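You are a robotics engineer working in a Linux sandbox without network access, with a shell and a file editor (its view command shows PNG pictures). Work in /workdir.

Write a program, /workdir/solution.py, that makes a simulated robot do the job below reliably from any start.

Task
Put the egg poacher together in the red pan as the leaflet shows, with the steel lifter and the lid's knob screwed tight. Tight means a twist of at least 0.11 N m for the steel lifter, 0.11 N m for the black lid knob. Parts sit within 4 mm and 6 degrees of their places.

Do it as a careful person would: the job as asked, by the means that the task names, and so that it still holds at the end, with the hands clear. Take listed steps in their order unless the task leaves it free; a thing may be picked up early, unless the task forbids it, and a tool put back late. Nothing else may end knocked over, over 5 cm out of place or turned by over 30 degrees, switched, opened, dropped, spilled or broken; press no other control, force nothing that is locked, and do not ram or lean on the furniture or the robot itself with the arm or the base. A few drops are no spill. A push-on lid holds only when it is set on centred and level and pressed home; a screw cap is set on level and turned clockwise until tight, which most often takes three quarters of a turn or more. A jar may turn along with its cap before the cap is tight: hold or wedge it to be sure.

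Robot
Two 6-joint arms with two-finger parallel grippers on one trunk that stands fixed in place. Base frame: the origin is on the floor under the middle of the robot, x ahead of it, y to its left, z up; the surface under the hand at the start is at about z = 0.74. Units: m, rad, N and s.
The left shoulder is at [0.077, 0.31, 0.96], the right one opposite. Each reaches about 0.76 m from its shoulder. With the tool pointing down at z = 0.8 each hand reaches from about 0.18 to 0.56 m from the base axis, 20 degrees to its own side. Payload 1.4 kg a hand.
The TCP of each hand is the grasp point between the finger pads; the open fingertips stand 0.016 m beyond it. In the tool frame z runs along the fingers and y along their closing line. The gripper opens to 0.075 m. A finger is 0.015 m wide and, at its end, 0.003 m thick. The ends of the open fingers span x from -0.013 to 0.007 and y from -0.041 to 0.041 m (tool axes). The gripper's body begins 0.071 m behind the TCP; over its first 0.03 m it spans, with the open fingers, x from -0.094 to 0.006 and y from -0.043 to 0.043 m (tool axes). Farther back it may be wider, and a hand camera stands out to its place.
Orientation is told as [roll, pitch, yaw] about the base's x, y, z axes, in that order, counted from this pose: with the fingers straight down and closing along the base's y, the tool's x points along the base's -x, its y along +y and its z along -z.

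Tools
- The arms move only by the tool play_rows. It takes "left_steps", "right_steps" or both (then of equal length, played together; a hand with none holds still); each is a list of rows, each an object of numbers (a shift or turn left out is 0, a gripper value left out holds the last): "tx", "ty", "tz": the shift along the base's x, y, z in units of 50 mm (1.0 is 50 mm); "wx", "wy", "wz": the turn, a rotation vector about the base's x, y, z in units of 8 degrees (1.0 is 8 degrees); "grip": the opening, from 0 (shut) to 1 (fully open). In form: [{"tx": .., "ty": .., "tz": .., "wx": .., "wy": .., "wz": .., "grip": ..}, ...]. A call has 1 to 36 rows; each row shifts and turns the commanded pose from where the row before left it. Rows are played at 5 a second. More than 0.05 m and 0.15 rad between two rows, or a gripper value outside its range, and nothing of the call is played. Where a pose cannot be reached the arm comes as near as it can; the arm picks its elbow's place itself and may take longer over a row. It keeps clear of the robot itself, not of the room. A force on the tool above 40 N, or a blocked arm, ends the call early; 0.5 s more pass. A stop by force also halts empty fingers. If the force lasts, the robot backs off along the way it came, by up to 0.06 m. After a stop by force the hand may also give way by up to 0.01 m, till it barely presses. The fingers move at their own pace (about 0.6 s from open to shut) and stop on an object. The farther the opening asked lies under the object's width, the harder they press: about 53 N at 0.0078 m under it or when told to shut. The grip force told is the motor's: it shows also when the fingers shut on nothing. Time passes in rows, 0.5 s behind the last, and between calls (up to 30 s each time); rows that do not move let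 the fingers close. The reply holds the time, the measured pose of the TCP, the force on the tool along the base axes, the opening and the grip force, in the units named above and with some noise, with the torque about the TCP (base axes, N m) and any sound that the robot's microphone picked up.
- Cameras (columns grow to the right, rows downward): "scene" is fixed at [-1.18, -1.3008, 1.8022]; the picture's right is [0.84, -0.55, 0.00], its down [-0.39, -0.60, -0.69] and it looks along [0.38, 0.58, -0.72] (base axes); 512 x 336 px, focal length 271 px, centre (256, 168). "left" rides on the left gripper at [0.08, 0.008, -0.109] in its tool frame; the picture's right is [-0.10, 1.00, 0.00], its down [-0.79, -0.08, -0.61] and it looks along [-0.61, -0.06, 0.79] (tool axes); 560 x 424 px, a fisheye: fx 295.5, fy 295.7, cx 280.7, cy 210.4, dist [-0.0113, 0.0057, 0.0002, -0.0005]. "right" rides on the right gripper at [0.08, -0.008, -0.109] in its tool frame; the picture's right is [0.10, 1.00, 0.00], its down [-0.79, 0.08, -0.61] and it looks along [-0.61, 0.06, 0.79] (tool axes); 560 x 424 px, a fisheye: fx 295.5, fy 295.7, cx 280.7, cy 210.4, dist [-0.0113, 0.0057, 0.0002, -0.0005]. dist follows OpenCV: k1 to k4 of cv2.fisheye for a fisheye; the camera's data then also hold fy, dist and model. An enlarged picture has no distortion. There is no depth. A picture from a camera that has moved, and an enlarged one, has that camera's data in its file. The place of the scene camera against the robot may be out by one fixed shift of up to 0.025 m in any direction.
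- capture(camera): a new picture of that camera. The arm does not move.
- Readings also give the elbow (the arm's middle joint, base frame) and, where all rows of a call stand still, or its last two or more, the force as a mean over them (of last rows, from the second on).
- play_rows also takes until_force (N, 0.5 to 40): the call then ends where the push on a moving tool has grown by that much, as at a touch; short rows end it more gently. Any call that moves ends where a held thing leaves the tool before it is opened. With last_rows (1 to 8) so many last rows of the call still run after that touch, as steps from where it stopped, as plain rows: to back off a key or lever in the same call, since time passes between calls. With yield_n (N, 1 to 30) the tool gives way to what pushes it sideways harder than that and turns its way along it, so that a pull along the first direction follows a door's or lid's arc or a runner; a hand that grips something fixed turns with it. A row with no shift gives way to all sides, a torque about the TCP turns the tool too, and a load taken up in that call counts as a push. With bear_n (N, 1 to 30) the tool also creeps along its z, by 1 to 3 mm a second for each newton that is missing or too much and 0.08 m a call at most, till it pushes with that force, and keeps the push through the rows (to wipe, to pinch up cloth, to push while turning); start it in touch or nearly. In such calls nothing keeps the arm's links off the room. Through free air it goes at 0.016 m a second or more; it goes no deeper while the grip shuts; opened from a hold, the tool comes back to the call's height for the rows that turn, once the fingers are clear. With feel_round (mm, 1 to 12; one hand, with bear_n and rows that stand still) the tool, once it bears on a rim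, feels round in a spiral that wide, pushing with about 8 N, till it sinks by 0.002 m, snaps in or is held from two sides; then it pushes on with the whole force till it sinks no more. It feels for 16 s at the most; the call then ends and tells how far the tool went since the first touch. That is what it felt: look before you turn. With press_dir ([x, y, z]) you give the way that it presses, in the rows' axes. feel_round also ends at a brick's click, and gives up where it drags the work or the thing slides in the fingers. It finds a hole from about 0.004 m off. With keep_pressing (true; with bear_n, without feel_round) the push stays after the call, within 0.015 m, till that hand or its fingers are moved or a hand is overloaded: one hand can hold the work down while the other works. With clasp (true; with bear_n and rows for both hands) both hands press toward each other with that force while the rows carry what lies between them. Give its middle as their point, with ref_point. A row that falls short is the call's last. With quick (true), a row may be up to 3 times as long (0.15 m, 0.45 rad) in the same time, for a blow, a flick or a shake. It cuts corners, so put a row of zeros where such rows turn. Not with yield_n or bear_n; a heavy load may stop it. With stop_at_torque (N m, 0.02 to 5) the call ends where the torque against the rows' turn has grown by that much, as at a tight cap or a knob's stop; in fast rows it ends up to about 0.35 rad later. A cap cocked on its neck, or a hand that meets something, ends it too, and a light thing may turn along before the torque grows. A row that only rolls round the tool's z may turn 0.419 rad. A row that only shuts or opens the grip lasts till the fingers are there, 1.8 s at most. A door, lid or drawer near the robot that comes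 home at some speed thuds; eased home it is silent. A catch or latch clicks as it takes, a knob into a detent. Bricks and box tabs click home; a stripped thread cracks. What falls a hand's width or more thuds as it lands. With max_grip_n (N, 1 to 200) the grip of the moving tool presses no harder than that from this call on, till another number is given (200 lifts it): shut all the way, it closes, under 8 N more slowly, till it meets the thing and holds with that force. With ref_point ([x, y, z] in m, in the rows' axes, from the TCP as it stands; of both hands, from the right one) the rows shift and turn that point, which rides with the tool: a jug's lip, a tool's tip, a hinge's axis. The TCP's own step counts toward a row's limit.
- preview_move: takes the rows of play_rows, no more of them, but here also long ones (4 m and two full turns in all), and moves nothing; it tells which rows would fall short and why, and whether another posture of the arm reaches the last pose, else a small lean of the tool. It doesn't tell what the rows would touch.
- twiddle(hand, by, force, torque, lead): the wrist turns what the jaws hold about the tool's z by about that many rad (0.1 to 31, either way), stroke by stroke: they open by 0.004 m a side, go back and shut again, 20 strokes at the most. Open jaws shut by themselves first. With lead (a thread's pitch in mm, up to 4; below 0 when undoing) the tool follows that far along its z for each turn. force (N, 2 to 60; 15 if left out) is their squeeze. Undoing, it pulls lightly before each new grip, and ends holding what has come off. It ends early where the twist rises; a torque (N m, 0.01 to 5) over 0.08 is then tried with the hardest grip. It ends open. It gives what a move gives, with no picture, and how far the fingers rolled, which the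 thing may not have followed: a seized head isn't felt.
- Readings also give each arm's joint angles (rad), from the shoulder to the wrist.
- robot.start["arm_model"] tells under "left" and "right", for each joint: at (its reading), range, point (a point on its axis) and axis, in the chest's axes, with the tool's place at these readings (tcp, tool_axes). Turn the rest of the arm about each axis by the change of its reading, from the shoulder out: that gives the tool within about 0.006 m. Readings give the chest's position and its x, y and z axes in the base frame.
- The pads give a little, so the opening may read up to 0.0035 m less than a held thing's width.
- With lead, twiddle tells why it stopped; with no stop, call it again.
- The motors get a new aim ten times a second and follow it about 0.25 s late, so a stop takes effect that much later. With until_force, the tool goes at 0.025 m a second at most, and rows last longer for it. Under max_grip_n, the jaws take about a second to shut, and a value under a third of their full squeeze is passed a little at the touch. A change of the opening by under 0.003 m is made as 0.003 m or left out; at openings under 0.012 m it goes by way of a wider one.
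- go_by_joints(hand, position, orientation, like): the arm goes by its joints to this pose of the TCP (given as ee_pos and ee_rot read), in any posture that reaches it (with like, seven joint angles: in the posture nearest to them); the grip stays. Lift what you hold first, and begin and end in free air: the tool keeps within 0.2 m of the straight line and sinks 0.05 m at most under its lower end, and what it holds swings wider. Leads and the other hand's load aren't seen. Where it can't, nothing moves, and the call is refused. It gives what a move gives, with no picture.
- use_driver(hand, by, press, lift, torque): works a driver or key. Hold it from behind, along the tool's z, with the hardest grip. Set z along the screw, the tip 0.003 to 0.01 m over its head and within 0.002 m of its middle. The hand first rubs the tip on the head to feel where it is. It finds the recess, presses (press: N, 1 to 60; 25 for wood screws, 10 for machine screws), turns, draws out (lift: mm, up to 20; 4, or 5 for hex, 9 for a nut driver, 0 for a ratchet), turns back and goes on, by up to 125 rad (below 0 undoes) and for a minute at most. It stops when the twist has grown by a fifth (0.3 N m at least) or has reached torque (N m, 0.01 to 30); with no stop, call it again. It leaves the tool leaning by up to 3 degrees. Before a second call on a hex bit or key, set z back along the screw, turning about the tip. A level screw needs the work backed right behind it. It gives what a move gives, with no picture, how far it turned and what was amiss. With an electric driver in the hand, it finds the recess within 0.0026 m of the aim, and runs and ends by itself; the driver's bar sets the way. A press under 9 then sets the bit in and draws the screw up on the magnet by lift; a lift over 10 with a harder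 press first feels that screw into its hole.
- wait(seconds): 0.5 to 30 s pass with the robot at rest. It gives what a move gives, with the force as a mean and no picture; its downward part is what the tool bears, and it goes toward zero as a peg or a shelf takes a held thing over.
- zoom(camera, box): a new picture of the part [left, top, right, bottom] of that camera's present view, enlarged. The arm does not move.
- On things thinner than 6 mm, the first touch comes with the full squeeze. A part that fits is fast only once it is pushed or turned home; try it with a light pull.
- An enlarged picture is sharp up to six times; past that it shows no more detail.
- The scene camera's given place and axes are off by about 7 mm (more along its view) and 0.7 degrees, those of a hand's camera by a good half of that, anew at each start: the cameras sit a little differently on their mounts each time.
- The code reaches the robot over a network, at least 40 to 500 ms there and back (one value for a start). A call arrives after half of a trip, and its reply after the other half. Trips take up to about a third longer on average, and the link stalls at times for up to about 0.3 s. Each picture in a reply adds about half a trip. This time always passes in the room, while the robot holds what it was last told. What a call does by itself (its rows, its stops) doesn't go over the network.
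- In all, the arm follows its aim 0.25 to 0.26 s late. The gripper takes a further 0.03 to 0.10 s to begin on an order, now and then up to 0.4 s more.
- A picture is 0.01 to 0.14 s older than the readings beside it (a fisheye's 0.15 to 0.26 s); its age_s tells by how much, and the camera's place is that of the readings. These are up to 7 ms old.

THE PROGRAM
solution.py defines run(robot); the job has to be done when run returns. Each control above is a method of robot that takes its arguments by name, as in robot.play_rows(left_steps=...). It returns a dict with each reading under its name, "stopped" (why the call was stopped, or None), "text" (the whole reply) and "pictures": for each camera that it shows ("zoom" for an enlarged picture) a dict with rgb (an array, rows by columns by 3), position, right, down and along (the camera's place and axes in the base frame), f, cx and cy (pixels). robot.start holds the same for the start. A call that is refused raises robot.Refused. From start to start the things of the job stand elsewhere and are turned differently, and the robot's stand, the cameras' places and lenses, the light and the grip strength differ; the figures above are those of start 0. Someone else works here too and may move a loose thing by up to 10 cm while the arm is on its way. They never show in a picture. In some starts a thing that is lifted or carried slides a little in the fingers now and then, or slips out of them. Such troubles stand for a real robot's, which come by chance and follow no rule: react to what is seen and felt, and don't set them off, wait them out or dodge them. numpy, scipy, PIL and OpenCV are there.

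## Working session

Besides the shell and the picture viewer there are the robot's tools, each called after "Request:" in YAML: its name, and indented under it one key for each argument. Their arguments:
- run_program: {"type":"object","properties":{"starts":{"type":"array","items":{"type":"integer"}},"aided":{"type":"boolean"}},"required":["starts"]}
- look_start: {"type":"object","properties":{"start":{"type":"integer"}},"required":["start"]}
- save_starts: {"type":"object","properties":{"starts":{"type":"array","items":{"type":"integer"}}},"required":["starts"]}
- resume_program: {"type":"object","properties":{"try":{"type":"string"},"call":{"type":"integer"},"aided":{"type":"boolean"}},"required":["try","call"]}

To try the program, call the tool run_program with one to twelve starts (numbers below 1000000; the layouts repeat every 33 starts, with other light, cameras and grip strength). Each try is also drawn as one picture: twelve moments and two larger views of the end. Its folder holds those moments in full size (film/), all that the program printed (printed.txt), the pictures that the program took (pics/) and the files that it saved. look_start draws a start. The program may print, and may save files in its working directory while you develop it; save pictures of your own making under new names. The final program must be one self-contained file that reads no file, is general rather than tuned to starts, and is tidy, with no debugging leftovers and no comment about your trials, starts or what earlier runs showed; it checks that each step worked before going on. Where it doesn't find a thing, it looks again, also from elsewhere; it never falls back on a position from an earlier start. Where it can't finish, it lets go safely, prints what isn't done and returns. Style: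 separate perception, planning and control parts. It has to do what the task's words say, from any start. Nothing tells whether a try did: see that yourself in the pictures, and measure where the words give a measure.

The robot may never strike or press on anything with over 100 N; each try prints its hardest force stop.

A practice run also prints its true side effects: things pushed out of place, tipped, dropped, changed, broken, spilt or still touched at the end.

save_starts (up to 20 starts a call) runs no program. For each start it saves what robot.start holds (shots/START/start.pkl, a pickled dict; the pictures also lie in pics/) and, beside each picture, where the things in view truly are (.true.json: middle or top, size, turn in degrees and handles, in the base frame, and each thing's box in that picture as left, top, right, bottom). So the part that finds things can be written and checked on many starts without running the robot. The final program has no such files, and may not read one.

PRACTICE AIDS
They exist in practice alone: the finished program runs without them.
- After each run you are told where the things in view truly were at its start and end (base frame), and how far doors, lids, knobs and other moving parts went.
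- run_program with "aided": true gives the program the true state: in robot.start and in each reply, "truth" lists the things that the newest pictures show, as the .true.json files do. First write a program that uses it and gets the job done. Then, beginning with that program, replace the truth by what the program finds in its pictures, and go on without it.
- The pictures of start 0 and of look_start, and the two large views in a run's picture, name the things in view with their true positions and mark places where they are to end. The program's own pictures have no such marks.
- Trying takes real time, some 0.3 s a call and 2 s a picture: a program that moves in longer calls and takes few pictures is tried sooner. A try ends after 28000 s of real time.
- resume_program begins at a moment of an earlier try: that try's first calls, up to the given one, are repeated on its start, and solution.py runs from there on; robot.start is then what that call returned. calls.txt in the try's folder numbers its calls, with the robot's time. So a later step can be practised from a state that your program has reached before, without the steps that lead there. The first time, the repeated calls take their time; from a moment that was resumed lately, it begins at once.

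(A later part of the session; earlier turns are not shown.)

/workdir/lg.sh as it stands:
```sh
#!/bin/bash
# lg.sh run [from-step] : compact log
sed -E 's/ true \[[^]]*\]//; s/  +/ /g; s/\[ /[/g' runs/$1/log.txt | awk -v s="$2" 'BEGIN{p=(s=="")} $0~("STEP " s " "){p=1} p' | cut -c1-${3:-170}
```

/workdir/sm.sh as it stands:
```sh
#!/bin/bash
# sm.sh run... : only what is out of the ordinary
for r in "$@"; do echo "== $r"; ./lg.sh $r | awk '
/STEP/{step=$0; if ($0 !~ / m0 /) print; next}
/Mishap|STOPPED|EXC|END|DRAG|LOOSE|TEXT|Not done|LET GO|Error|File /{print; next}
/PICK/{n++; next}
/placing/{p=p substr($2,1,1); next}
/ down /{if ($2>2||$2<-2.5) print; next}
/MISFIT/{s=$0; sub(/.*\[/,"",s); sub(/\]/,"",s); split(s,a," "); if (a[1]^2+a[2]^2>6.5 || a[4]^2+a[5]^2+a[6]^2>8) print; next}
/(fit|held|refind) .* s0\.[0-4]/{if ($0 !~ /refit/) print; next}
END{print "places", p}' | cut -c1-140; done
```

Request:
run_program:
  starts: [22,29,26,27,46,47,48,49]
  aided: true

```text
start 22: the program ran to its end; ended at 2147 s after 1372 calls; force stops 0; side effects: none; picture: runs/036_start22/film.png
truly, at the start (base frame, m): red poacher pan middle [0.417, 0.033, 0.774], turned -93.0 degrees; cup plate middle [0.437, 0.383, 0.767], turned -90.0 degrees; poaching cup middle [0.359, 0.188, 0.773], turned -4.0 degrees; poaching cup middle [0.27, 0.339, 0.773], turned 44.0 degrees; poaching cup middle [0.413, -0.16, 0.773], turned 7.0 degrees; poaching cup middle [0.228, -0.249, 0.769], turned -15.0 degrees; glass lid middle [0.44, -0.306, 0.773], turned -89.0 degrees; steel lifter middle [0.479, 0.253, 0.762], turned 24.0 degrees; black lid knob middle [0.238, 0.001, 0.757], turned 156.0 degrees; cream draining board middle [0.393, -0.261, 0.745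], turned -89.0 degrees; grey draining board middle [0.389, 0.335, 0.749], turned -90.0 degrees
truly, at the end (base frame, m): red poacher pan middle [0.419, 0.035, 0.774], turned -94.0 degrees; cup plate middle [0.42, 0.036, 0.788], turned -94.0 degrees; poaching cup middle [0.388, 0.074, 0.778], turned 132.0 degrees; poaching cup middle [0.454, -0.002, 0.778], turned -50.0 degrees; poaching cup middle [0.458, 0.068, 0.778], turned 42.0 degrees; poaching cup middle [0.381, 0.004, 0.778], turned -140.0 degrees; glass lid middle [0.42, 0.034, 0.824], turned -51.0 degrees; steel lifter middle [0.42, 0.036, 0.799], turned 140.0 degrees; black lid knob middle [0.42, 0.034, 0.848], turned -178.0 degrees; grey draining board middle [0.389, 0.335, 0.749], turned -90.0 degrees; cream draining board middle [0.393, -0.261, 0.745], turned -89.0 degrees; napkin middle [0.577, -0.52, 0.763], its own corners [[0.583, -0.535, 0.741], [0.64, -0.601, 0.745], [0.652, -0.529, 0.771], [0.457, -0.433, 0.743]], 23% lying open

start 29: the program ran to its end; ended at 1801 s after 1130 calls; force stops 0; side effects: none; picture: runs/036_start29/film.png
truly, at the start (base frame, m): red poacher pan middle [0.531, 0.086, 0.774], turned -90.0 degrees; cup plate middle [0.537, 0.433, 0.767], turned -90.0 degrees; poaching cup middle [0.382, 0.259, 0.773], turned 137.0 degrees; poaching cup middle [0.589, 0.243, 0.773], turned 61.0 degrees; poaching cup middle [0.338, 0.075, 0.763], turned 15.0 degrees; poaching cup middle [0.363, -0.083, 0.773], turned 165.0 degrees; glass lid middle [0.537, -0.249, 0.773], turned -90.0 degrees; steel lifter middle [0.306, 0.42, 0.752], turned 31.0 degrees; black lid knob middle [0.366, -0.201, 0.767], turned -5.0 degrees; cream draining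 board middle [0.491, -0.204, 0.745], turned -90.0 degrees; grey draining board middle [0.489, 0.385, 0.749], turned -90.0 degrees
truly, at the end (base frame, m): red poacher pan middle [0.535, 0.078, 0.774], turned -90.0 degrees; cup plate middle [0.534, 0.08, 0.788], turned -91.0 degrees; poaching cup middle [0.498, 0.115, 0.778], turned 134.0 degrees; poaching cup middle [0.57, 0.115, 0.778], turned 45.0 degrees; poaching cup middle [0.57, 0.044, 0.778], turned -45.0 degrees; poaching cup middle [0.498, 0.044, 0.778], turned -135.0 degrees; glass lid middle [0.534, 0.078, 0.824], turned -60.0 degrees; steel lifter middle [0.534, 0.08, 0.799], turned -139.0 degrees; black lid knob middle [0.534, 0.078, 0.848], turned 32.0 degrees; grey draining board middle [0.489, 0.385, 0.749], turned -90.0 degrees; cream draining board middle [0.491, -0.204, 0.745], turned -90.0 degrees

start 26: the program ran to its end; ended at 1799 s after 1071 calls; force stops 0; side effects: none; picture: runs/036_start26/film.png
truly, at the start (base frame, m): red poacher pan middle [0.484, 0.19, 0.774], turned -90.0 degrees; cup plate middle [0.487, 0.533, 0.767], turned -90.0 degrees; poaching cup middle [0.269, 0.372, 0.768], turned 78.0 degrees; poaching cup middle [0.366, 0.321, 0.769], turned -99.0 degrees; poaching cup middle [0.396, 0.033, 0.773], turned 89.0 degrees; poaching cup middle [0.316, -0.159, 0.773], turned -117.0 degrees; glass lid middle [0.485, -0.151, 0.773], turned -90.0 degrees; steel lifter middle [0.25, 0.462, 0.752], turned 167.0 degrees; black lid knob middle [0.469, 0.006, 0.767], turned -3.0 degrees; cream draining board middle [0.439, -0.105, 0.745], turned -90.0 degrees; grey draining board middle [0.439, 0.485, 0.749], turned -90.0 degrees; leaflet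 middle [0.718, 0.161, 0.873], turned -89.0 degrees
truly, at the end (base frame, m): red poacher pan middle [0.483, 0.193, 0.774], turned -90.0 degrees; cup plate middle [0.483, 0.194, 0.788], turned -90.0 degrees; poaching cup middle [0.518, 0.229, 0.778], turned 44.0 degrees; poaching cup middle [0.448, 0.159, 0.778], turned -135.0 degrees; poaching cup middle [0.447, 0.23, 0.778], turned 135.0 degrees; poaching cup middle [0.519, 0.159, 0.778], turned -46.0 degrees; glass lid middle [0.483, 0.193, 0.824], turned -46.0 degrees; steel lifter middle [0.483, 0.194, 0.799], turned 152.0 degrees; black lid knob middle [0.483, 0.193, 0.848], turned 24.0 degrees; grey draining board middle [0.439, 0.485, 0.749], turned -90.0 degrees; napkin middle [0.626, -0.37, 0.763], its own corners [[0.633, -0.385, 0.741], [0.689, -0.451, 0.745], [0.702, -0.379, 0.771], [0.507, -0.283, 0.743]], 23% lying open; cream draining board middle [0.439, -0.105, 0.745], turned -90.0 degrees

start 27: the program ran to its end; ended at 1600 s after 1031 calls; force stops 0; side effects: none; picture: runs/036_start27/film.png
truly, at the start (base frame, m): red poacher pan middle [0.534, 0.14, 0.774], turned -90.0 degrees; cup plate middle [0.521, 0.479, 0.767], turned -95.0 degrees; poaching cup middle [0.393, 0.297, 0.773], turned -6.0 degrees; poaching cup middle [0.289, 0.495, 0.763], turned -101.0 degrees; poaching cup middle [0.35, -0.012, 0.773], turned 100.0 degrees; poaching cup middle [0.357, -0.225, 0.773], turned 175.0 degrees; glass lid middle [0.535, -0.201, 0.773], turned -90.0 degrees; steel lifter middle [0.638, 0.259, 0.752], turned -180.0 degrees; black lid knob middle [0.535, -0.028, 0.767], turned -68.0 degrees; grey draining board middle [0.469, 0.435, 0.749], turned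 -95.0 degrees; cream draining board middle [0.489, -0.155, 0.745], turned -90.0 degrees
truly, at the end (base frame, m): red poacher pan middle [0.536, 0.137, 0.774], turned -90.0 degrees; cup plate middle [0.535, 0.137, 0.788], turned -90.0 degrees; poaching cup middle [0.57, 0.101, 0.778], turned -45.0 degrees; poaching cup middle [0.498, 0.172, 0.778], turned 135.0 degrees; poaching cup middle [0.499, 0.102, 0.778], turned -135.0 degrees; poaching cup middle [0.569, 0.173, 0.778], turned 45.0 degrees; glass lid middle [0.535, 0.137, 0.824], turned -67.0 degrees; steel lifter middle [0.535, 0.137, 0.799], turned -120.0 degrees; black lid knob middle [0.535, 0.137, 0.848], turned -93.0 degrees; grey draining board middle [0.469, 0.435, 0.749], turned -95.0 degrees; cream draining board middle [0.489, -0.155, 0.745], turned -90.0 degrees

start 46: the program ran to its end; ended at 1462 s after 986 calls; force stops 0; side effects: none; picture: runs/036_start46/film.png
truly, at the start (base frame, m): red poacher pan middle [0.584, 0.14, 0.774], turned -90.0 degrees; cup plate middle [0.587, 0.48, 0.767], turned -91.0 degrees; poaching cup middle [0.474, 0.328, 0.773], turned -136.0 degrees; poaching cup middle [0.363, 0.361, 0.767], turned 107.0 degrees; poaching cup middle [0.383, 0.086, 0.763], turned 93.0 degrees; poaching cup middle [0.41, -0.085, 0.773], turned -82.0 degrees; glass lid middle [0.491, -0.249, 0.773], turned 94.0 degrees; steel lifter middle [0.46, 0.5, 0.762], turned 25.0 degrees; black lid knob middle [0.58, -0.012, 0.767], turned -53.0 degrees; cream draining board middle [0.533, -0.153, 0.745], turned -89.0 degrees
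truly, at the end (base frame, m): red poacher pan middle [0.589, 0.137, 0.774], turned -89.0 degrees; cup plate middle [0.589, 0.138, 0.788], turned -89.0 degrees; poaching cup middle [0.552, 0.173, 0.778], turned 135.0 degrees; poaching cup middle [0.624, 0.103, 0.778], turned -46.0 degrees; poaching cup middle [0.553, 0.101, 0.778], turned -135.0 degrees; poaching cup middle [0.625, 0.174, 0.778], turned 45.0 degrees; glass lid middle [0.588, 0.138, 0.824], turned 140.0 degrees; steel lifter middle [0.589, 0.138, 0.799], turned -156.0 degrees; black lid knob middle [0.588, 0.138, 0.848], turned -24.0 degrees; grey draining board middle [0.538, 0.432, 0.749], turned -91.0 degrees

start 47: the program ran to its end; ended at 1543 s after 958 calls; force stops 0; side effects: none; picture: runs/036_start47/film.png
truly, at the start (base frame, m): red poacher pan middle [0.484, 0.19, 0.774], turned -90.0 degrees; cup plate middle [0.462, 0.554, 0.767], turned -82.0 degrees; poaching cup middle [0.368, 0.358, 0.773], turned -136.0 degrees; poaching cup middle [0.316, 0.469, 0.773], turned 8.0 degrees; poaching cup middle [0.359, 0.006, 0.773], turned -40.0 degrees; poaching cup middle [0.254, -0.122, 0.768], turned -55.0 degrees; glass lid middle [0.577, -0.153, 0.772], turned -2.0 degrees; steel lifter middle [0.483, 0.441, 0.762], turned 87.0 degrees; black lid knob middle [0.458, 0.067, 0.757], turned 0.0 degrees; grey draining board middle [0.421, 0.5, 0.749], turned -82.0 degrees; napkin middle [0.626, -0.37, 0.763], its own corners [[0.633, -0.385, 0.741], [0.689, -0.451, 0.745], [0.702, -0.379, 0.771], [0.507, -0.283, 0.743]], 23% lying open; cream draining board middle [0.422, -0.107, 0.745], turned -92.0 degrees
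truly, at the end (base frame, m): red poacher pan middle [0.482, 0.191, 0.774], turned -90.0 degrees; cup plate middle [0.483, 0.193, 0.788], turned -90.0 degrees; poaching cup middle [0.447, 0.229, 0.778], turned 134.0 degrees; poaching cup middle [0.518, 0.229, 0.778], turned 46.0 degrees; poaching cup middle [0.518, 0.159, 0.778], turned -44.0 degrees; poaching cup middle [0.447, 0.157, 0.778], turned -136.0 degrees; glass lid middle [0.483, 0.192, 0.824], turned 37.0 degrees; steel lifter middle [0.483, 0.193, 0.799], turned 145.0 degrees; black lid knob middle [0.483, 0.192, 0.848], turned -157.0 degrees; grey draining board middle [0.421, 0.5, 0.749], turned -82.0 degrees; napkin middle [0.626, -0.37, 0.763], its own corners [[0.633, -0.385, 0.741], [0.689, -0.451, 0.745], [0.702, -0.379, 0.771], [0.507, -0.283, 0.743]], 23% lying open; cream draining board middle [0.422, -0.107, 0.745], turned -92.0 degrees

start 48: the program ran to its end; ended at 1854 s after 1163 calls; force stops 0; side effects: none; picture: runs/036_start48/film.png
truly, at the start (base frame, m): red poacher pan middle [0.534, 0.09, 0.774], turned -90.0 degrees; cup plate middle [0.533, 0.454, 0.767], turned -93.0 degrees; poaching cup middle [0.342, 0.058, 0.763], turned -72.0 degrees; poaching cup middle [0.45, 0.298, 0.773], turned -59.0 degrees; poaching cup middle [0.499, -0.076, 0.773], turned -24.0 degrees; poaching cup middle [0.37, -0.256, 0.773], turned 171.0 degrees; glass lid middle [0.535, -0.251, 0.773], turned -90.0 degrees; steel lifter middle [0.621, 0.331, 0.762], turned -149.0 degrees; black lid knob middle [0.365, -0.109, 0.767], turned -120.0 degrees; cream draining board middle [0.489, -0.205, 0.745], turned -90.0 degrees; grey draining board middle [0.483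, 0.408, 0.749], turned -93.0 degrees
truly, at the end (base frame, m): red poacher pan middle [0.535, 0.091, 0.774], turned -90.0 degrees; cup plate middle [0.534, 0.092, 0.788], turned -90.0 degrees; poaching cup middle [0.569, 0.056, 0.778], turned -45.0 degrees; poaching cup middle [0.498, 0.128, 0.778], turned 135.0 degrees; poaching cup middle [0.57, 0.128, 0.778], turned 45.0 degrees; poaching cup middle [0.499, 0.057, 0.778], turned -135.0 degrees; glass lid middle [0.535, 0.092, 0.824], turned -76.0 degrees; steel lifter middle [0.534, 0.092, 0.799], turned -177.0 degrees; black lid knob middle [0.535, 0.092, 0.848], turned -95.0 degrees; grey draining board middle [0.483, 0.408, 0.749], turned -93.0 degrees; cream draining board middle [0.489, -0.205, 0.745], turned -90.0 degrees

start 49: the program ran to its end; ended at 1447 s after 908 calls; force stops 0; side effects: none; picture: runs/036_start49/film.png
truly, at the start (base frame, m): red poacher pan middle [0.524, 0.197, 0.774], turned -90.0 degrees; cup plate middle [0.529, 0.523, 0.767], turned -94.0 degrees; poaching cup middle [0.572, 0.356, 0.773], turned -15.0 degrees; poaching cup middle [0.296, 0.364, 0.767], turned 147.0 degrees; poaching cup middle [0.392, 0.021, 0.773], turned 63.0 degrees; poaching cup middle [0.318, -0.114, 0.768], turned 106.0 degrees; glass lid middle [0.535, -0.151, 0.773], turned -90.0 degrees; steel lifter middle [0.666, 0.469, 0.752], turned -20.0 degrees; black lid knob middle [0.621, 0.044, 0.767], turned -139.0 degrees; grey draining board middle [0.477, 0.479, 0.749], turned -94.0 degrees; cream draining board middle [0.489, -0.105, 0.745], turned -90.0 degrees; napkin middle [0.677, -0.37, 0.763], its own corners [[0.683, -0.385, 0.741], [0.74, -0.451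, 0.745], [0.752, -0.379, 0.771], [0.557, -0.283, 0.743]], 23% lying open
truly, at the end (base frame, m): red poacher pan middle [0.525, 0.195, 0.774], turned -90.0 degrees; cup plate middle [0.524, 0.194, 0.788], turned -91.0 degrees; poaching cup middle [0.558, 0.158, 0.778], turned -46.0 degrees; poaching cup middle [0.56, 0.228, 0.778], turned 44.0 degrees; poaching cup middle [0.489, 0.231, 0.778], turned 135.0 degrees; poaching cup middle [0.488, 0.16, 0.778], turned -135.0 degrees; glass lid middle [0.523, 0.195, 0.824], turned -60.0 degrees; steel lifter middle [0.524, 0.194, 0.799], turned 111.0 degrees; black lid knob middle [0.523, 0.195, 0.848], turned -112.0 degrees; grey draining board middle [0.477, 0.479, 0.749], turned -94.0 degrees
```

```bash
cd /workdir; ./sm.sh $(ls runs | grep ^036)
```

```text
== 036_start22
[496 800s] STOPPED stopped in row 7 (right hand): the held thing left the tool; the commanded pose is now the measured one
Mishap: stopped in row 7 (right hand): the held thing left the tool; the commanded pose is now the measured one.
[496 800s] STEP 6 put a cup in m1 cpu 143 mem 399
[560 921s] STOPPED stopped in row 9 (left hand): the held thing left the tool; the commanded pose is now the measured one
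Mishap: stopped in row 9 (left hand): the held thing left the tool; the commanded pose is now the measured one.
[560 921s] STEP 7 put a cup in m2 cpu 166 mem 399
 MISFIT cup [0.2 0. 0.3 -0.1 0. 4.1]
Mishap: the fingers missed the cup.
[700 1132s] STEP 8 put a cup in m3 cpu 198 mem 399
 MISFIT cup [1.2 0.9 1. 0.1 -0.3 6.9]
 #185 held cup s0.73 LOOSE 0.55 moved [-0.8 1.7 -1.9 2.2 1.8 -1.9] y127.9 t2.8 y130 t3 err [-1.4 -5.2 0.5]
 #206 fit cup s0.26 LOOSE 0.11 moved [0.1 -3.2 -2. -13.7 -7.1 135.7] y179.2 t11.5 y39 t0 err [-39.2 40.8 -3.1]
Mishap: the cup isn't where it was expected.
[868 1390s] STEP 11 put a cup in m1 cpu 236 mem 446
[1031 1634s] STOPPED stopped in row 6 (right hand): the held thing left the tool; the commanded pose is now the measured one
Mishap: stopped in row 6 (right hand): the held thing left the tool; the commanded pose is now the measured one.
[1031 1634s] STEP 13 put a cup in m1 cpu 264 mem 446
[1372 2147s] END cpu 296 mem 479
places gssgggggsggg
== 036_start26
[458 776s] STOPPED stopped in row 11 (left hand): the held thing left the tool; the commanded pose is now the measured one
Mishap: stopped in row 11 (left hand): the held thing left the tool; the commanded pose is now the measured one.
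[458 776s] STEP 7 put a cup in m1 cpu 150 mem 397
 #116 refind cup s0.42 [0.45, 0.152, 0.792] y24 t89 y-91 t50 err [3.6 -5.3 -0.7]
 #117 refind cup s0.38 [0.452, 0.154, 0.844] y35 t2 y-91 t50 err [6.5 -3.5 51.1]
Mishap: the cup isn't to be seen.
[508 882s] STEP 8 put a cup in m2 cpu 175 mem 419
 #141 fit cup s0.49 moved [0.2 -0.2 -0.2 0. 0.2 -0.2] y-128.9 t157.8 y-91 t50 err [4.3 -3.9 6.6]
 #142 refind cup s0.49 [0.45, 0.153, 0.8] y-129 t158 y-91 t50 err [4.3 -3.9 6.6]
Mishap: there is no way to take the cup.
[556 989s] STEP 9 put a cup in m3 cpu 207 mem 419
 #172 held cup s0.76 LOOSE 0.62 moved [0.4 -0. -1. 0. 0. 0.2] y-126.5 t0.6 y-127 t1 err [6.5 -3.6 -2. ]
[760 1312s] STOPPED stopped in row 9 (left hand): the held thing left the tool; the commanded pose is now the measured one
Mishap: stopped in row 9 (left hand): the held thing left the tool; the commanded pose is now the measured one.
[760 1312s] STEP 12 put a cup in m1 cpu 254 mem 419
[1071 1799s] END cpu 289 mem 489
places gsgggsggggg
== 036_start27
 #141 fit pan s0.83 LOOSE 0.67 moved [1.3 -0.7 -2.6 0.3 -0.1 0. ] y0.1 t0.3 y-90 t0 err [-3.4 -0.7 -0. ]
[759 1157s] STOPPED stopped in row 8 (right hand): the held thing left the tool; the commanded pose is now the measured one
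Mishap: stopped in row 8 (right hand): the held thing left the tool; the commanded pose is now the measured one.
[759 1157s] STEP 11 put the lid on m1 cpu 179 mem 410
[1031 1600s] END cpu 217 mem 420
places gssggggsgggg
== 036_start29
[67 133s] STOPPED stopped in row 5 (left hand): the held thing left the tool; the commanded pose is now the measured one
Mishap: stopped in row 5 (left hand): the held thing left the tool; the commanded pose is now the measured one.
[67 133s] STEP 2 put the cup plate into the pan m1 cpu 92 mem 397
 #53 refind steel lifter s0.37 [0.377, -0.076, 0.748] y-143 t70 y31 t81 err [70.5 -495.9 -4. ]
[206 364s] STOPPED stopped in row 12 (left hand): the held thing left the tool; the commanded pose is now the measured one
Mishap: stopped in row 12 (left hand): the held thing left the tool; the commanded pose is now the measured one.
[206 364s] STEP 4 set the steel lifter on its stud m1 cpu 151 mem 400
Mishap: the cup isn't where it was expected.
[577 1000s] STEP 8 put a cup in m1 cpu 209 mem 423
[1130 1801s] END cpu 298 mem 452
places ggssggggggg
== 036_start46
 #39 fit steel lifter s0.65 LOOSE 0.46 moved [-0. 0. 0.5 0.2 0.1 0. ] y-156.2 t91.3 y25 t91 err [8.1 3.4 -4.1]
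 #42 held steel lifter s0.69 LOOSE 0.53 moved [4.8 0.5 0.4 0.4 0.2 10.8] y-150.9 t90.3 y34 t91 err [8.8 2.7 0.2]
[986 1462s] END cpu 184 mem 396
places gsgggggsgsg
== 036_start47
[958 1543s] END cpu 203 mem 394
places gssggggggsgg
== 036_start48
Mishap: the fingers missed the steel lifter.
[116 189s] STEP 3 set the steel lifter on its stud m1 cpu 105 mem 398
[192 338s] STOPPED stopped in row 21 (left hand): the held thing left the tool; the commanded pose is now the measured one
Mishap: stopped in row 21 (left hand): the held thing left the tool; the commanded pose is now the measured one.
[192 338s] STEP 4 set the steel lifter on its stud m2 cpu 149 mem 417
 #103 held steel lifter s0.41 moved [1.3 2.2 0.4 1.1 -1.5 0. ] y-154.5 t2.2 y115 t2 err [11.5 0.3 18.2]
Mishap: the steel lifter isn't where it was expected.
[265 472s] STEP 5 set the steel lifter on its stud m3 cpu 179 mem 417
 LET GO
 down 16.2 [1.4 2.7 16.5 0.5 -0.6 0.1] F [-1.9 -1.3 5.7]
[780 1300s] STOPPED stopped in row 7 (left hand): the held thing left the tool; the commanded pose is now the measured one
Mishap: stopped in row 7 (left hand): the held thing left the tool; the commanded pose is now the measured one.
[780 1300s] STEP 12 put a cup in m1 cpu 274 mem 430
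[1163 1854s] END cpu 321 mem 430
places gsgsggggsgsggg
== 036_start49
 #147 held glass lid s0.68 LOOSE 0.36 moved [-0.1 0.3 -3.4 -0. -0.2 0. ] y38.4 t0.1 y-53 t0 err [0.8 -3.9 0.6]
[710 1112s] STOPPED stopped in row 10 (right hand): the held thing left the tool; the commanded pose is now the measured one
Mishap: stopped in row 10 (right hand): the held thing left the tool; the commanded pose is now the measured one.
[710 1112s] STEP 12 set the knob on its stud m1 cpu 186 mem 395
[908 1447s] END cpu 200 mem 405
places gsggggsggsg
```

```bash
cd /workdir; ./lg.sh 036_start26 6 150 | awk '/STEP 10/{exit} 1' | grep -v -e approached -e watch -e refit | head -70; cat sh.py
```

```text
[438 734s] STEP 6 put a cup in m0 cpu 138 mem 397
[438 734s] PICK cup [0.371, 0.318, 0.767] y-100 t25 cost 5.2
 #89 fit cup s0.81 moved [0. 0. 0. 0. -0. -0.1] y-98.9 t25.0 y-99 t25 err [5.6 -1.8 -1. ]
 #90 refind cup s0.81 [0.372, 0.319, 0.768] y-99 t25 y-99 t25 err [5.6 -1.8 -1. ]
 #91 fit cup s0.81 moved [-0.2 -0.3 -0.2 0. -0. 0.4] y-98.5 t25.0 y-99 t25 err [5.4 -2.1 -1.2]
 #92 held cup s0.79 moved [2. -1.2 0.3 0.5 0.5 -0.7] y-100.0 t25.2 y-100 t25 err [5.8 -2.6 -0.9]
 picked left grip0 pitch -15 w 0.0151 F [-0.7 -0.1 -0.4] q [0.01 0.38 2.05 0.77 -0.18 -1.44]
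 placing goal [0.45, 0.155, 0.754] tilt 0 q [-0.22 0.88 1.34 1.07 0.22 -0.99]
[458 776s] STOPPED stopped in row 11 (left hand): the held thing left the tool; the commanded pose is now the measured one
Mishap: stopped in row 11 (left hand): the held thing left the tool; the commanded pose is now the measured one.
[458 776s] STEP 7 put a cup in m1 cpu 150 mem 397
 search cup s0.66 [0.45, 0.152, 0.792] y24 t89 2 cpu 169
 look_at cup left [0.457, 0.153, 0.876] q [-0.33 0.64 1.39 0.96 -0.06 -0.33]
 #116 refind cup s0.42 [0.45, 0.152, 0.792] y24 t89 y-91 t50 err [3.6 -5.3 -0.7]
 look_at cup left [0.461, 0.153, 0.924] q [-0.35 0.64 1.19 1.15 0.01 0.16]
 #117 refind cup s0.38 [0.452, 0.154, 0.844] y35 t2 y-91 t50 err [6.5 -3.5 51.1]
Mishap: the cup isn't to be seen.
[508 882s] STEP 8 put a cup in m2 cpu 175 mem 419
 search cup s0.70 [0.448, 0.152, 0.801] y-159 t95 2 cpu 197
 look_at cup left [0.456, 0.15, 0.885] q [-0.37 0.62 1.37 1. 0.05 0.4 ]
 #141 fit cup s0.49 moved [0.2 -0.2 -0.2 0. 0.2 -0.2] y-128.9 t157.8 y-91 t50 err [4.3 -3.9 6.6]
 #142 refind cup s0.49 [0.45, 0.153, 0.8] y-129 t158 y-91 t50 err [4.3 -3.9 6.6]
[556 989s] PICK cup [0.45, 0.153, 0.8] y-129 t158 cost inf
Mishap: there is no way to take the cup.
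[556 989s] STEP 9 put a cup in m3 cpu 207 mem 419
 search cup s0.77 [0.449, 0.152, 0.794] y-95 t46 0 cpu 226
[602 1075s] PICK cup [0.449, 0.152, 0.794] y-95 t46 cost 37.8
 #167 fit cup s0.81 moved [-0. -0. 0. -0. 0. -0.] y-91.4 t50.0 y-91 t50 err [1.6 -6.1 -1.2]
 #168 refind cup s0.81 [0.448, 0.151, 0.792] y-91 t50 y-91 t50 err [1.6 -6.1 -1.2]
 #169 fit cup s0.80 moved [0.2 -0.2 0.4 0. 0. 0. ] y-91.4 t50.0 y-91 t50 err [1.8 -6.2 -0.9]
 #170 held cup s0.83 moved [1.1 0.2 -1.3 -0.2 -0.1 -0.1] y-91.1 t50.5 y-91 t51 err [3. -5.1 -1.3]
 picked left grip1 pitch 40 w 0.0627 F [0.4 -0.2 0.4] q [-0.22 0.9 1.15 1.22 0.14 -0.7 ]
 placing stop [0.5, 0.376, 0.75] tilt 0 q [0.2 0.52 2.15 -0.22 0.07 0.1 ]
 #172 held cup s0.76 LOOSE 0.62 moved [0.4 -0. -1. 0. 0. 0.2] y-126.5 t0.6 y-127 t1 err [6.5 -3.6 -2. ]
 down -2.0 [-1.6 -0.5 -1.6 -0.1 0.3 0.2] F [-0.1 -0.4 -0.3]
[637 1143s] PICK cup [0.5, 0.376, 0.773] y-126 t0 cost 6.0
 #174 fit cup s0.83 moved [-0. -0. 0. -0. -0. -0.] y-126.2 t0.3 y-126 t0 err [5.9 -3.5 -0.7]
 #175 refind cup s0.83 [0.498, 0.377, 0.772] y-126 t0 y-126 t0 err [5.9 -3.5 -0.7]
 #176 fit cup s0.83 moved [-0.2 -0.5 -0.4 0.1 -0. -0.5] y-126.7 t0.3 y-126 t0 err [5.7 -4. -1.1]
 #177 held cup s0.76 moved [0.2 0.1 0.6 0. 0. -0.6] y-127.4 t0.2 y-125 t0 err [5.5 -4.3 -0.1]
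 picked left grip0 pitch -0 w 0.0151 F [0.2 -0.2 -0.5] q [0.21 0.83 1.27 1.06 -0.01 -0.73]
 placing goal [0.45, 0.151, 0.755] tilt 0 q [-0.32 0.74 1.53 0.89 -0.01 -1.1 ]
 #179 held cup s0.71 moved [0.1 -0.1 -0.4 0.1 -0.2 0.4] y-135.5 t1.1 y-134 t1 err [3.1 -5.1 -1.3]
 #180 fit cup plate s0.78 moved [0.2 1.1 0.2 0.4 -0.1 0.3] y-0.6 t0.4 y-90 t0 err [3.4 -6.7 0.5]
 #181 held cup s0.75 moved [-0.1 -0.3 -0.2 -0. 0.1 0.5] y-135.0 t0.4 y-134 t1 err [3.2 -4.8 -1.1]
 #182 fit cup plate s0.78 moved [0. 0.6 0.2 0.3 -0.2 0.1] y-0.5 t0.4 y-90 t0 err [3.5 -6.1 0.7]
 down -0.8 [0.4 -0. 0.3 0.1 0. 0.1] F [-0.7 -0.4 -0.1]
 #183 fit cup plate s0.79 moved [-1.2 -0.3 0.2 0. -0.4 -0.8] y-1.3 t0.4 y-90 t0 err [2.2 -6.4 0.8]
 #184 fit cup s0.86 moved [0.8 -0.1 -0.5 -0.1 -0. 0.3] y-135.2 t0.1 y-135 t0 err [3.4 -5.3 -0.4]
 MISFIT cup [2.4 -0.3 -0.6 -0.1 -0. 1.1]
from lib import *
import re
d=sorted(glob.glob('runs/*'))[-1] if sys.argv[1]=='-' else glob.glob('runs/%s*'%sys.argv[1])[0]
L=pickle.load(open(d+'/log.pkl','rb'))
cal=[e for e in L if e['tag']=='cal'][0]
models={s:ArmModel(s,*cal['models'][s]) for s in SIDES}
SH={s.name:s for s in (PAN,PLATE,LIFTER,CUP,LID,KNOB,BOARD)}
def view(i):
    e=L[i];v=View(dec(e['pic']),models[e['side']],e['opening']);v.place(models[e['side']],e['pose']);return v
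if __name__=='__main__':
    a=sys.argv[2]
    if re.fullmatch(r'[\d,:]+',a): idx=[i for t in a.split(',') for i in (range(*map(int,t.split(':'))) if ':' in t else [int(t)]) if i<len(L) and 'pic' in L[i]]
    else: idx=[i for i,e in enumerate(L) if 'pic' in e and re.fullmatch(a,e['tag'])]
    n=len(idx);cols=int(sys.argv[3]) if len(sys.argv)>3 else (3 if n<=6 else 4 if n<=12 else 6); size=min(560,1600//cols)
    sheet([label(draw(view(i),[(SH[k],p) for k,p in L[i].get('items',[])],size),'%d %s'%(i,L[i]['tag'])) for i in idx],cols); print(idx)
```

```bash
cd /workdir; ./lg.sh 036_start48 2 150 | awk '/STEP 6/{exit} 1' | grep -v -e watch -e refit | head -70
```

```text
[105 168s] STEP 2 set the steel lifter on its stud m0 cpu 98 mem 398
[105 168s] PICK steel lifter [0.634, 0.33, 0.763] y30 t92 cost 26.7
 #39 fit steel lifter s0.69 moved [0. 0. -0. 0. -0. -0.] y29.7 t91.7 y130 t91 err [12.8 1.6 0.5]
 #40 refind steel lifter s0.69 [0.633, 0.335, 0.763] y30 t92 y130 t91 err [12.8 1.6 0.5]
 #41 fit steel lifter s0.68 moved [0.9 -0.2 -1.1 -0. 0. -0.1] y29.6 t91.7 y130 t91 err [13.7 1.5 -0.5]
 approached [0.3 -0.4 -0.4 0.1 0.2 0.2] F [-3.1 0.7 0.5]
Mishap: the fingers missed the steel lifter.
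[116 189s] STEP 3 set the steel lifter on its stud m1 cpu 105 mem 398
 search steel lifter s0.59 [0.634, 0.327, 0.762] y44 t90 7 cpu 141
 look_at steel lifter left [0.615, 0.325, 0.85] q [0.05 0.9 1.11 0.66 0.02 0.02]
 #65 fit steel lifter s0.75 moved [0.1 0. -0.1 0. -0. -0. ] y38.3 t91.9 y148 t91 err [12.8 -0.6 0.7]
 #66 refind steel lifter s0.75 [0.636, 0.326, 0.763] y38 t92 y148 t91 err [12.8 -0.6 0.7]
[164 298s] PICK steel lifter [0.636, 0.326, 0.763] y38 t92 cost 21.5
 #68 fit steel lifter s0.66 moved [0.1 0.1 -0.1 0. -0. -0. ] y38.3 t91.9 y148 t91 err [13. 0.5 0.8]
 #69 refind steel lifter s0.67 [0.636, 0.327, 0.763] y38 t92 y148 t91 err [13. 0.5 0.8]
 #70 fit steel lifter s0.69 moved [-0.3 0.7 -0.6 -0. 0. 0.1] y38.4 t91.9 y148 t91 err [12.7 1.2 0.2]
 approached [-1.4 -0.1 -1.7 0. 0.3 -0.2] F [-0.4 -0.1 -0.2]
 #71 held steel lifter s0.74 moved [0.5 0.2 -0.3 -0.3 0.4 0.5] y44.6 t91.1 y136 t91 err [13.5 0.5 0.1]
 picked left grip0 pitch -40 w 0.0223 F [0.9 0.1 -0.5] q [-0.09 0.91 1.49 0.04 -0.57 -0.54]
 placing stop [0.404, 0.382, 0.75] tilt 0 q [0.67 0.84 1.82 0.77 0.65 -1.2 ]
[192 338s] STOPPED stopped in row 21 (left hand): the held thing left the tool; the commanded pose is now the measured one
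Mishap: stopped in row 21 (left hand): the held thing left the tool; the commanded pose is now the measured one.
[192 338s] STEP 4 set the steel lifter on its stud m2 cpu 149 mem 417
 search steel lifter s0.64 [0.416, 0.388, 0.764] y-154 t13 7 cpu 172
 look_at steel lifter left [0.416, 0.39, 0.84] q [0.25 0.63 1.57 0.99 -0.01 -0.03]
 #95 fit steel lifter s0.58 moved [-0.3 -0.2 0.5 -0.4 -0. 0.1] y-153.4 t2.0 y115 t0 err [12.9 -0.5 -0.5]
 #96 refind steel lifter s0.59 [0.414, 0.385, 0.767] y-153 t2 y115 t0 err [12.9 -0.5 -0.5]
[240 440s] PICK steel lifter [0.414, 0.385, 0.767] y-153 t2 cost 1.5
 #98 fit steel lifter s0.62 moved [-0.3 -0. 0.4 0.1 -0.1 0. ] y-153.4 t0.1 y115 t0 err [12.4 0.3 -0.6]
 #99 refind steel lifter s0.63 [0.413, 0.386, 0.766] y-153 t0 y115 t0 err [12.4 0.3 -0.6]
 #100 fit steel lifter s0.66 moved [-0.1 0. 0.2 0. 0.1 -0. ] y-153.4 t0.1 y115 t0 err [12.3 0.3 -0.4]
 approached [0.1 0.3 -0.7 0. -0.2 -0.1] F [0.5 0.3 -0.5]
 #101 held steel lifter s0.61 moved [0.1 0.8 -0.2 1.1 -0.7 -0. ] y-153.5 t1.0 y115 t1 err [12.6 0.4 -0.8]
 picked left grip0 pitch 25 w 0.0225 F [-0.4 0.8 -0.3] q [0.28 0.41 2.16 0.27 0.23 0.56]
 placing goal [0.546, 0.089, 0.791] tilt 0 q [-0.41 0.89 1.22 0.64 -0.01 -0.08]
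 #103 held steel lifter s0.41 moved [1.3 2.2 0.4 1.1 -1.5 0. ] y-154.5 t2.2 y115 t2 err [11.5 0.3 18.2]
Mishap: the steel lifter isn't where it was expected.
[265 472s] STEP 5 set the steel lifter on its stud m3 cpu 179 mem 417
 LET GO
 placing stop [0.398, 0.662, 0.74] tilt 0 q [0.83 0.84 1.52 0.38 0. -0.01]
 down 16.2 [1.4 2.7 16.5 0.5 -0.6 0.1] F [-1.9 -1.3 5.7]
 search steel lifter s0.68 [0.401, 0.65, 0.755] y-90 t48 7 cpu 214
 look_at steel lifter left [0.402, 0.643, 0.844] q [0.79 0.75 1.34 0.74 -0.01 -0.01]
 #127 fit steel lifter s0.65 moved [0. 0. -0.1 -0.1 0. 0. ] y-89.2 t0.6 y-178 t0 err [11.5 3.1 0.8]
 #128 refind steel lifter s0.65 [0.403, 0.664, 0.758] y-89 t1 y-178 t0 err [11.5 3.1 0.8]
[318 596s] PICK steel lifter [0.403, 0.664, 0.758] y-89 t1 cost 5.0
 #130 fit steel lifter s0.58 moved [0.2 0. -0.4 -0. 0.2 0. ] y-89.1 t0.8 y-178 t0 err [11.9 2.2 1. ]
 #131 refind steel lifter s0.58 [0.404, 0.663, 0.758] y-89 t1 y-178 t0 err [11.9 2.2 1. ]
 #132 fit steel lifter s0.66 moved [-0. 0.7 0.3 0.6 -0.1 -0.1] y-89.2 t1.1 y-178 t0 err [11.8 2.7 1.3]
 approached [0.2 0.2 -0.1 0.1 0.2 0.1] F [0.1 -0.5 0.1]
 #133 held steel lifter s0.68 moved [0.3 0.4 0.4 -0.2 -1.1 0. ] y-89.3 t0.1 y-178 t1 err [12.2 1.6 2. ]
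 picked left grip0 pitch 24 w 0.0225 F [0.7 1.6 -0.7] q [0.86 0.97 1.18 0.89 0.37 1.16]
 placing goal [0.547, 0.088, 0.789] tilt 0 q [-0.41 0.92 1.16 0.68 -0.02 -0.08]
 #135 held steel lifter s0.64 moved [0.3 -0.1 -0.2 0.1 -0.1 -0. ] y-89.5 t0.9 y-178 t1 err [11.7 -1.3 1.6]
 #136 fit cup plate s0.80 moved [-1.8 -0.4 0.7 -0. -0.7 0.1] y0.0 t0.7 y-90 t0 err [12. -2.1 0.8]
 approached [0.1 0.2 -0.6 0.3 -0.3 0.1] F [0.4 0.8 -0.3]
 #137 held steel lifter s0.67 moved [-0.1 -0.2 -0.2 -0.2 -0. -0. ] y-89.2 t0.4 y-177 t0 err [12.2 -2.2 0.6]
 #138 fit cup plate s0.80 moved [0. -0.1 -0.3 -0.1 -0.6 0. ] y0.0 t0.6 y-90 t0 err [12.1 -2.3 0.5]
 approached [-0.6 0. 0.5 0.2 0.3 0.2] F [-0.4 0.5 -1.5]
 down 0.2 [-0.5 0.6 2.3 -0. -0.1 -0.1] F [2.3 -1.8 -2. ]
 #139 fit cup plate s0.78 moved [-0.3 0.8 0.6 -0. -0.8 -0.3] y-0.2 t0.8 y-90 t0 err [11.8 -1.5 1.1]
 #140 fit steel lifter s0.72 moved [-0.4 1. 0.6 0. 0.1 -0. ] y-89.4 t0.1 y-177 t0 err [11.8 -1.4 1.7]
 MISFIT steel lifter [-0.1 0.3 -0.1 0. 0.1 0. ]
```

```bash
cd /workdir; ./lg.sh 036_start22 7 150 | awk '/STEP 13/{exit} 1' | grep -v -e watch -e refit -e "refind cup s0.[78]" -e "fit cup plate" | head -90
```

```text
[560 921s] STEP 7 put a cup in m2 cpu 166 mem 399
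 search cup s0.90 [0.355, 0.155, 0.761] y20 t1 0 cpu 176
[606 999s] PICK cup [0.355, 0.155, 0.761] y20 t1 cost 7.1
 #137 fit cup s0.86 moved [-0. -0. 0. -0. 0. 0.] y20.9 t0.7 y22 t0 err [-1. -2.6 -0.5]
 #139 fit cup s0.88 moved [-0.2 1.6 0.6 -0.1 0.4 -0.1] y20.8 t0.3 y22 t0 err [-1.1 -1. 0.1]
 approached [0.3 -0.3 0.3 0.1 0.1 -0.1] F [-0.4 -0.5 0. ]
 #140 held cup s0.81 moved [0.6 -1.3 0.1 -0.2 0.8 -0.1] y20.6 t1.3 y26 t1 err [1. -3.3 0.6]
 picked right grip0 pitch 36 w 0.0151 F [0.2 0.2 -0.4] q [1.06 0.96 1.1 0.57 0.38 0.64]
 placing goal [0.453, 0.061, 0.753] tilt 0 q [0.76 0.85 1.38 0.25 0.02 0.07]
 #142 held cup s0.81 moved [0.2 -0.1 -0.3 -0.1 0. 0.1] y41.1 t1.0 y46 t1 err [-2. -4.2 -0.6]
 approached [1.1 1.1 2.3 -0.1 -0.1 -0.1] F [-0.1 -0.2 -0.4]
 #144 held cup s0.81 moved [-0.2 0. 0.1 0. -0.1 0.1] y41.5 t0.2 y47 t0 err [-1.9 -3.3 0. ]
 approached [-0.3 0. -0.1 -0.2 -0.3 -0.3] F [-0.5 0.1 -0.6]
 down -0.5 [-0.1 0.2 0.8 -0. 0.1 0.3] F [-0.6 -0.6 -0.3]
 #147 fit cup s0.82 moved [0.3 0.4 0.4 -0.1 0. 4.5] y46.7 t0.1 y47 t0 err [-1.7 -3.8 -0. ]
 MISFIT cup [0.2 0. 0.3 -0.1 0. 4.1]
[680 1105s] PICK cup [0.453, 0.064, 0.778] y47 t0 cost 110.4
 #149 fit cup s0.84 moved [0. 0. -0. -0. 0. 0.] y46.7 t0.6 y47 t0 err [-1.4 -4.4 -0.7]
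 #151 fit cup s0.82 moved [1.1 -0.4 0.2 -0.4 0.3 -0.2] y46.4 t0.1 y47 t0 err [-0.2 -4.7 -0.5]
 approached [1. 1.9 12.1 0.4 -0.3 0.2] F [0.2 0.3 4.7]
Mishap: the fingers missed the cup.
[700 1132s] STEP 8 put a cup in m3 cpu 198 mem 399
 look_at cup left [0.45, 0.062, 0.867] q [-0.54 0.61 1.47 0.7 -0.02 -0.01]
 #176 fit cup s0.81 moved [2.7 -1.5 0.7 0. -0.3 0.5] y46.9 t0.4 y47 t0 err [-1.7 -6.2 0.2]
 MISFIT cup [1.2 0.9 1. 0.1 -0.3 6.9]
[749 1218s] PICK cup [0.457, 0.062, 0.778] y47 t0 cost 113.9
 #178 fit cup s0.81 moved [-0. -0. -0. -0. 0. -0.] y45.7 t0.5 y47 t0 err [-1.3 -6.7 0.5]
 #180 fit cup s0.74 moved [0.5 0.6 1.3 -0. 0.3 0.3] y46.0 t0.3 y47 t0 err [-0.6 -6. 1.7]
 approached [0.1 0.1 0.7 -0.1 -0.1 0.2] F [-1.6 0.2 1.1]
 #181 held cup s0.78 moved [-1.7 0.9 -1. -0.6 0. -0.4] y45.6 t1.1 y44 t1 err [-1.4 -5.2 0.5]
 picked left grip0 pitch -0 w 0.0151 F [0.1 0.4 -0.3] q [-0.57 0.83 1.23 1.09 -0.01 1.77]
 placing goal [0.386, 0.067, 0.754] tilt 0 q [-0.63 0.72 1.56 0.87 -0.01 0.19]
 #183 held cup s0.76 moved [0.5 0.3 -0.2 -0.1 0.2 -0.4] y132.2 t0.3 y131 t0 err [-2.2 -5.6 -0.2]
 approached [1.5 -0.8 2.4 0. -0.2 -0.2] F [-0.1 0.3 -0.2]
 #185 held cup s0.73 LOOSE 0.55 moved [-0.8 1.7 -1.9 2.2 1.8 -1.9] y127.9 t2.8 y130 t3 err [-1.4 -5.2 0.5]
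 approached [-0.3 0. -0.2 0.1 -0.2 -0. ] F [0.7 -0.2 -0.4]
 down 0.3 [0.8 0.9 0.1 -0. 0.1 -0.1] F [0.3 0.9 0. ]
 #188 fit cup s0.79 moved [1.3 0.6 0.3 -0.2 -0.3 1.3] y131.6 t0.3 y132 t0 err [-1.5 -5.3 0.2]
 MISFIT cup [1. 0.5 0.1 -0.2 -0.3 1.4]
[807 1292s] STEP 9 put a cup in m0 cpu 214 mem 446
[807 1292s] PICK cup [0.418, -0.162, 0.771] y8 t1 cost 5.1
 #191 fit cup s0.86 moved [-0. 0. 0. 0. 0. 0.] y7.9 t0.2 y9 t0 err [-4.3 -3.6 -1.5]
 #193 fit cup s0.87 moved [0.2 0.1 -0.1 -0.1 0.1 -0.1] y7.8 t0.2 y9 t0 err [-4. -3.5 -1.6]
 approached [-0.1 0.2 -0.3 0.3 -0.2 0.1] F [-0.1 -0.6 0.6]
 #194 held cup s0.84 moved [0.5 -0.3 0.2 0.1 0.1 0.2] y8.1 t0.7 y11 t1 err [-4.6 -2.9 -1.2]
 picked right grip0 pitch 30 w 0.0154 F [-0.3 0.2 -0.7] q [0.4 0.37 2.04 0.2 0.13 0.28]
 placing goal [0.456, 0.062, 0.755] tilt 0 q [0.76 0.94 1.18 0.46 0.02 0.1 ]
 #196 held cup s0.86 moved [-0.1 -0.3 0.1 0. 0. 0. ] y40.1 t0.4 y43 t0 err [-2.1 -3.6 -0.2]
 approached [-0.2 0.1 -0.1 -0. 0.1 0.4] F [0.5 -0.8 -0.3]
 #198 held cup s0.86 moved [0.1 0.4 -0.2 -0. 0.1 0.1] y40.1 t0.2 y42 t0 err [-2.7 -3. 0.2]
 approached [-0.2 -0. 0.4 0.4 -0.2 -0. ] F [-0.2 -0.8 0.2]
 down -0.4 [0.1 0.7 0.1 -0.2 -0.3 0.1] F [0.3 0. 1.4]
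 #201 fit cup s0.81 moved [0.2 -0.2 0.7 -0. -0.1 1.8] y41.1 t0.1 y42 t0 err [-1.9 -4.1 0.2]
 MISFIT cup [-0.5 0.5 0.3 -0. -0.1 1.8]
[862 1371s] STEP 10 put a cup in m0 cpu 228 mem 446
[862 1371s] PICK cup [0.272, 0.337, 0.772] y42 t0 cost 9.6
 #204 fit cup s0.88 moved [-0. 0. -0. 0. 0. 0.] y43.0 t0.5 y44 t0 err [0.2 -2.8 -0.6]
 #206 fit cup s0.26 LOOSE 0.11 moved [0.1 -3.2 -2. -13.7 -7.1 135.7] y179.2 t11.5 y39 t0 err [-39.2 40.8 -3.1]
Mishap: the cup isn't where it was expected.
[868 1390s] STEP 11 put a cup in m1 cpu 236 mem 446
 search cup s0.91 [0.307, 0.289, 0.772] y37 t1 0 cpu 247
[914 1467s] PICK cup [0.307, 0.289, 0.772] y37 t1 cost 6.8
 #231 fit cup s0.87 moved [-0. 0. -0. 0. 0. -0.] y38.3 t1.0 y39 t0 err [-0.8 -2.8 -0.6]
 #233 fit cup s0.89 moved [0.3 0.6 -0. -0.4 0.7 0.6] y38.9 t0.5 y39 t0 err [-0.3 -2.1 -0.7]
 approached [-0.4 0. -0.7 -0.1 0.2 0.3] F [-0.1 0.8 -0.1]
 #234 held cup s0.85 moved [-0.9 -0.8 0.4 -0.3 0.4 -0.2] y38.5 t1.3 y39 t1 err [-0.2 -3.9 -0.5]
 picked left grip0 pitch 31 w 0.0154 F [-0.2 0.6 -0.1] q [-0.12 -0.07 2.55 0.28 -0.4 -0.72]
 placing goal [0.449, -0.011, 0.753] tilt 0 q [-0.66 0.8 1.46 0.35 0.11 0.2 ]
 #236 held cup s0.85 moved [0.2 0.8 -0.2 -0.1 0. 0. ] y-51.9 t0.8 y-52 t1 err [-3.8 -6.6 0.8]
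 approached [-0.2 0.3 -0.3 0.3 0. 0.4] F [0.1 -0.5 -0.1]
 #238 held cup s0.86 moved [-0.6 0.2 0.1 0.1 0.1 0. ] y-50.1 t0.4 y-50 t1 err [-2.8 -6.1 0.5]
 approached [0.1 0.3 -0.3 0. 0.3 0.2] F [-0.1 0.3 -0.5]
 down 0.3 [-0.1 -0.7 1.3 -0.4 -0.6 -0. ] F [1. 0.3 1.4]
 #241 fit cup s0.81 moved [1.1 -0.4 0.5 -0.1 -0.1 -0.1] y-50.2 t0.1 y-50 t0 err [-3.3 -6.9 0.6]
 MISFIT cup [0.9 -0.2 0.4 -0.1 -0.1 -0.1]
[973 1549s] STEP 12 put a cup in m0 cpu 257 mem 446
[973 1549s] PICK cup [0.222, -0.251, 0.768] y-16 t24 cost 20.9
 #244 fit cup s0.87 moved [0. -0. 0. -0. -0. 0.] y-15.6 t24.5 y-15 t24 err [-5.3 -0.8 -1.1]
 #246 fit cup s0.87 moved [-0.5 0. 0.3 -0.6 -0.1 1.9] y-13.5 t24.5 y-15 t24 err [-5.8 -0.9 -0.8]
 approached [-0. -0.4 -0.8 -0. 0.1 0. ] F [-0.1 0.1 0.3]
 #247 held cup s0.88 moved [-0.4 0.8 -0.7 -0. 0.9 -0.1] y-13.5 t23.4 y-13 t24 err [-5.8 -1.4 -0.7]
 picked right grip0 pitch -29 w 0.0154 F [-0.4 -0.2 -1. ] q [0.07 0.09 2.37 0.76 -0.11 0.29]
 placing stop [0.302, -0.202, 0.75] tilt 0 q [0.89 0.58 2.03 0.81 0.42 -0.85]
 #249 held cup s0.85 moved [-0.2 0.3 0.2 -0.1 0.1 0. ] y105.2 t0.8 y105 t1 err [-4.9 -2.4 -0.2]
 approached [0.3 0.1 0. 0.1 -0.1 0.2] F [0.6 -0.4 -0.3]
 down -0.5 [-0.6 -0.6 -0.3 -0.1 -0.1 0. ] F [-0.5 0.8 0. ]
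[1010 1605s] PICK cup [0.302, -0.202, 0.773] y106 t0 cost 4.8
 #251 fit cup s0.84 moved [-0. 0. 0. 0. 0. 0.] y105.6 t0.2 y106 t0 err [-3.9 -3.5 -0.9]
 #253 fit cup s0.82 moved [0.4 -0.7 -0.2 -0.1 -0.1 -0.1] y105.5 t0.3 y106 t0 err [-3.5 -4.2 -1. ]
 approached [-0.4 -0.2 -0.2 -0.4 0.2 0.1] F [-0.3 -0.2 -0.7]
```

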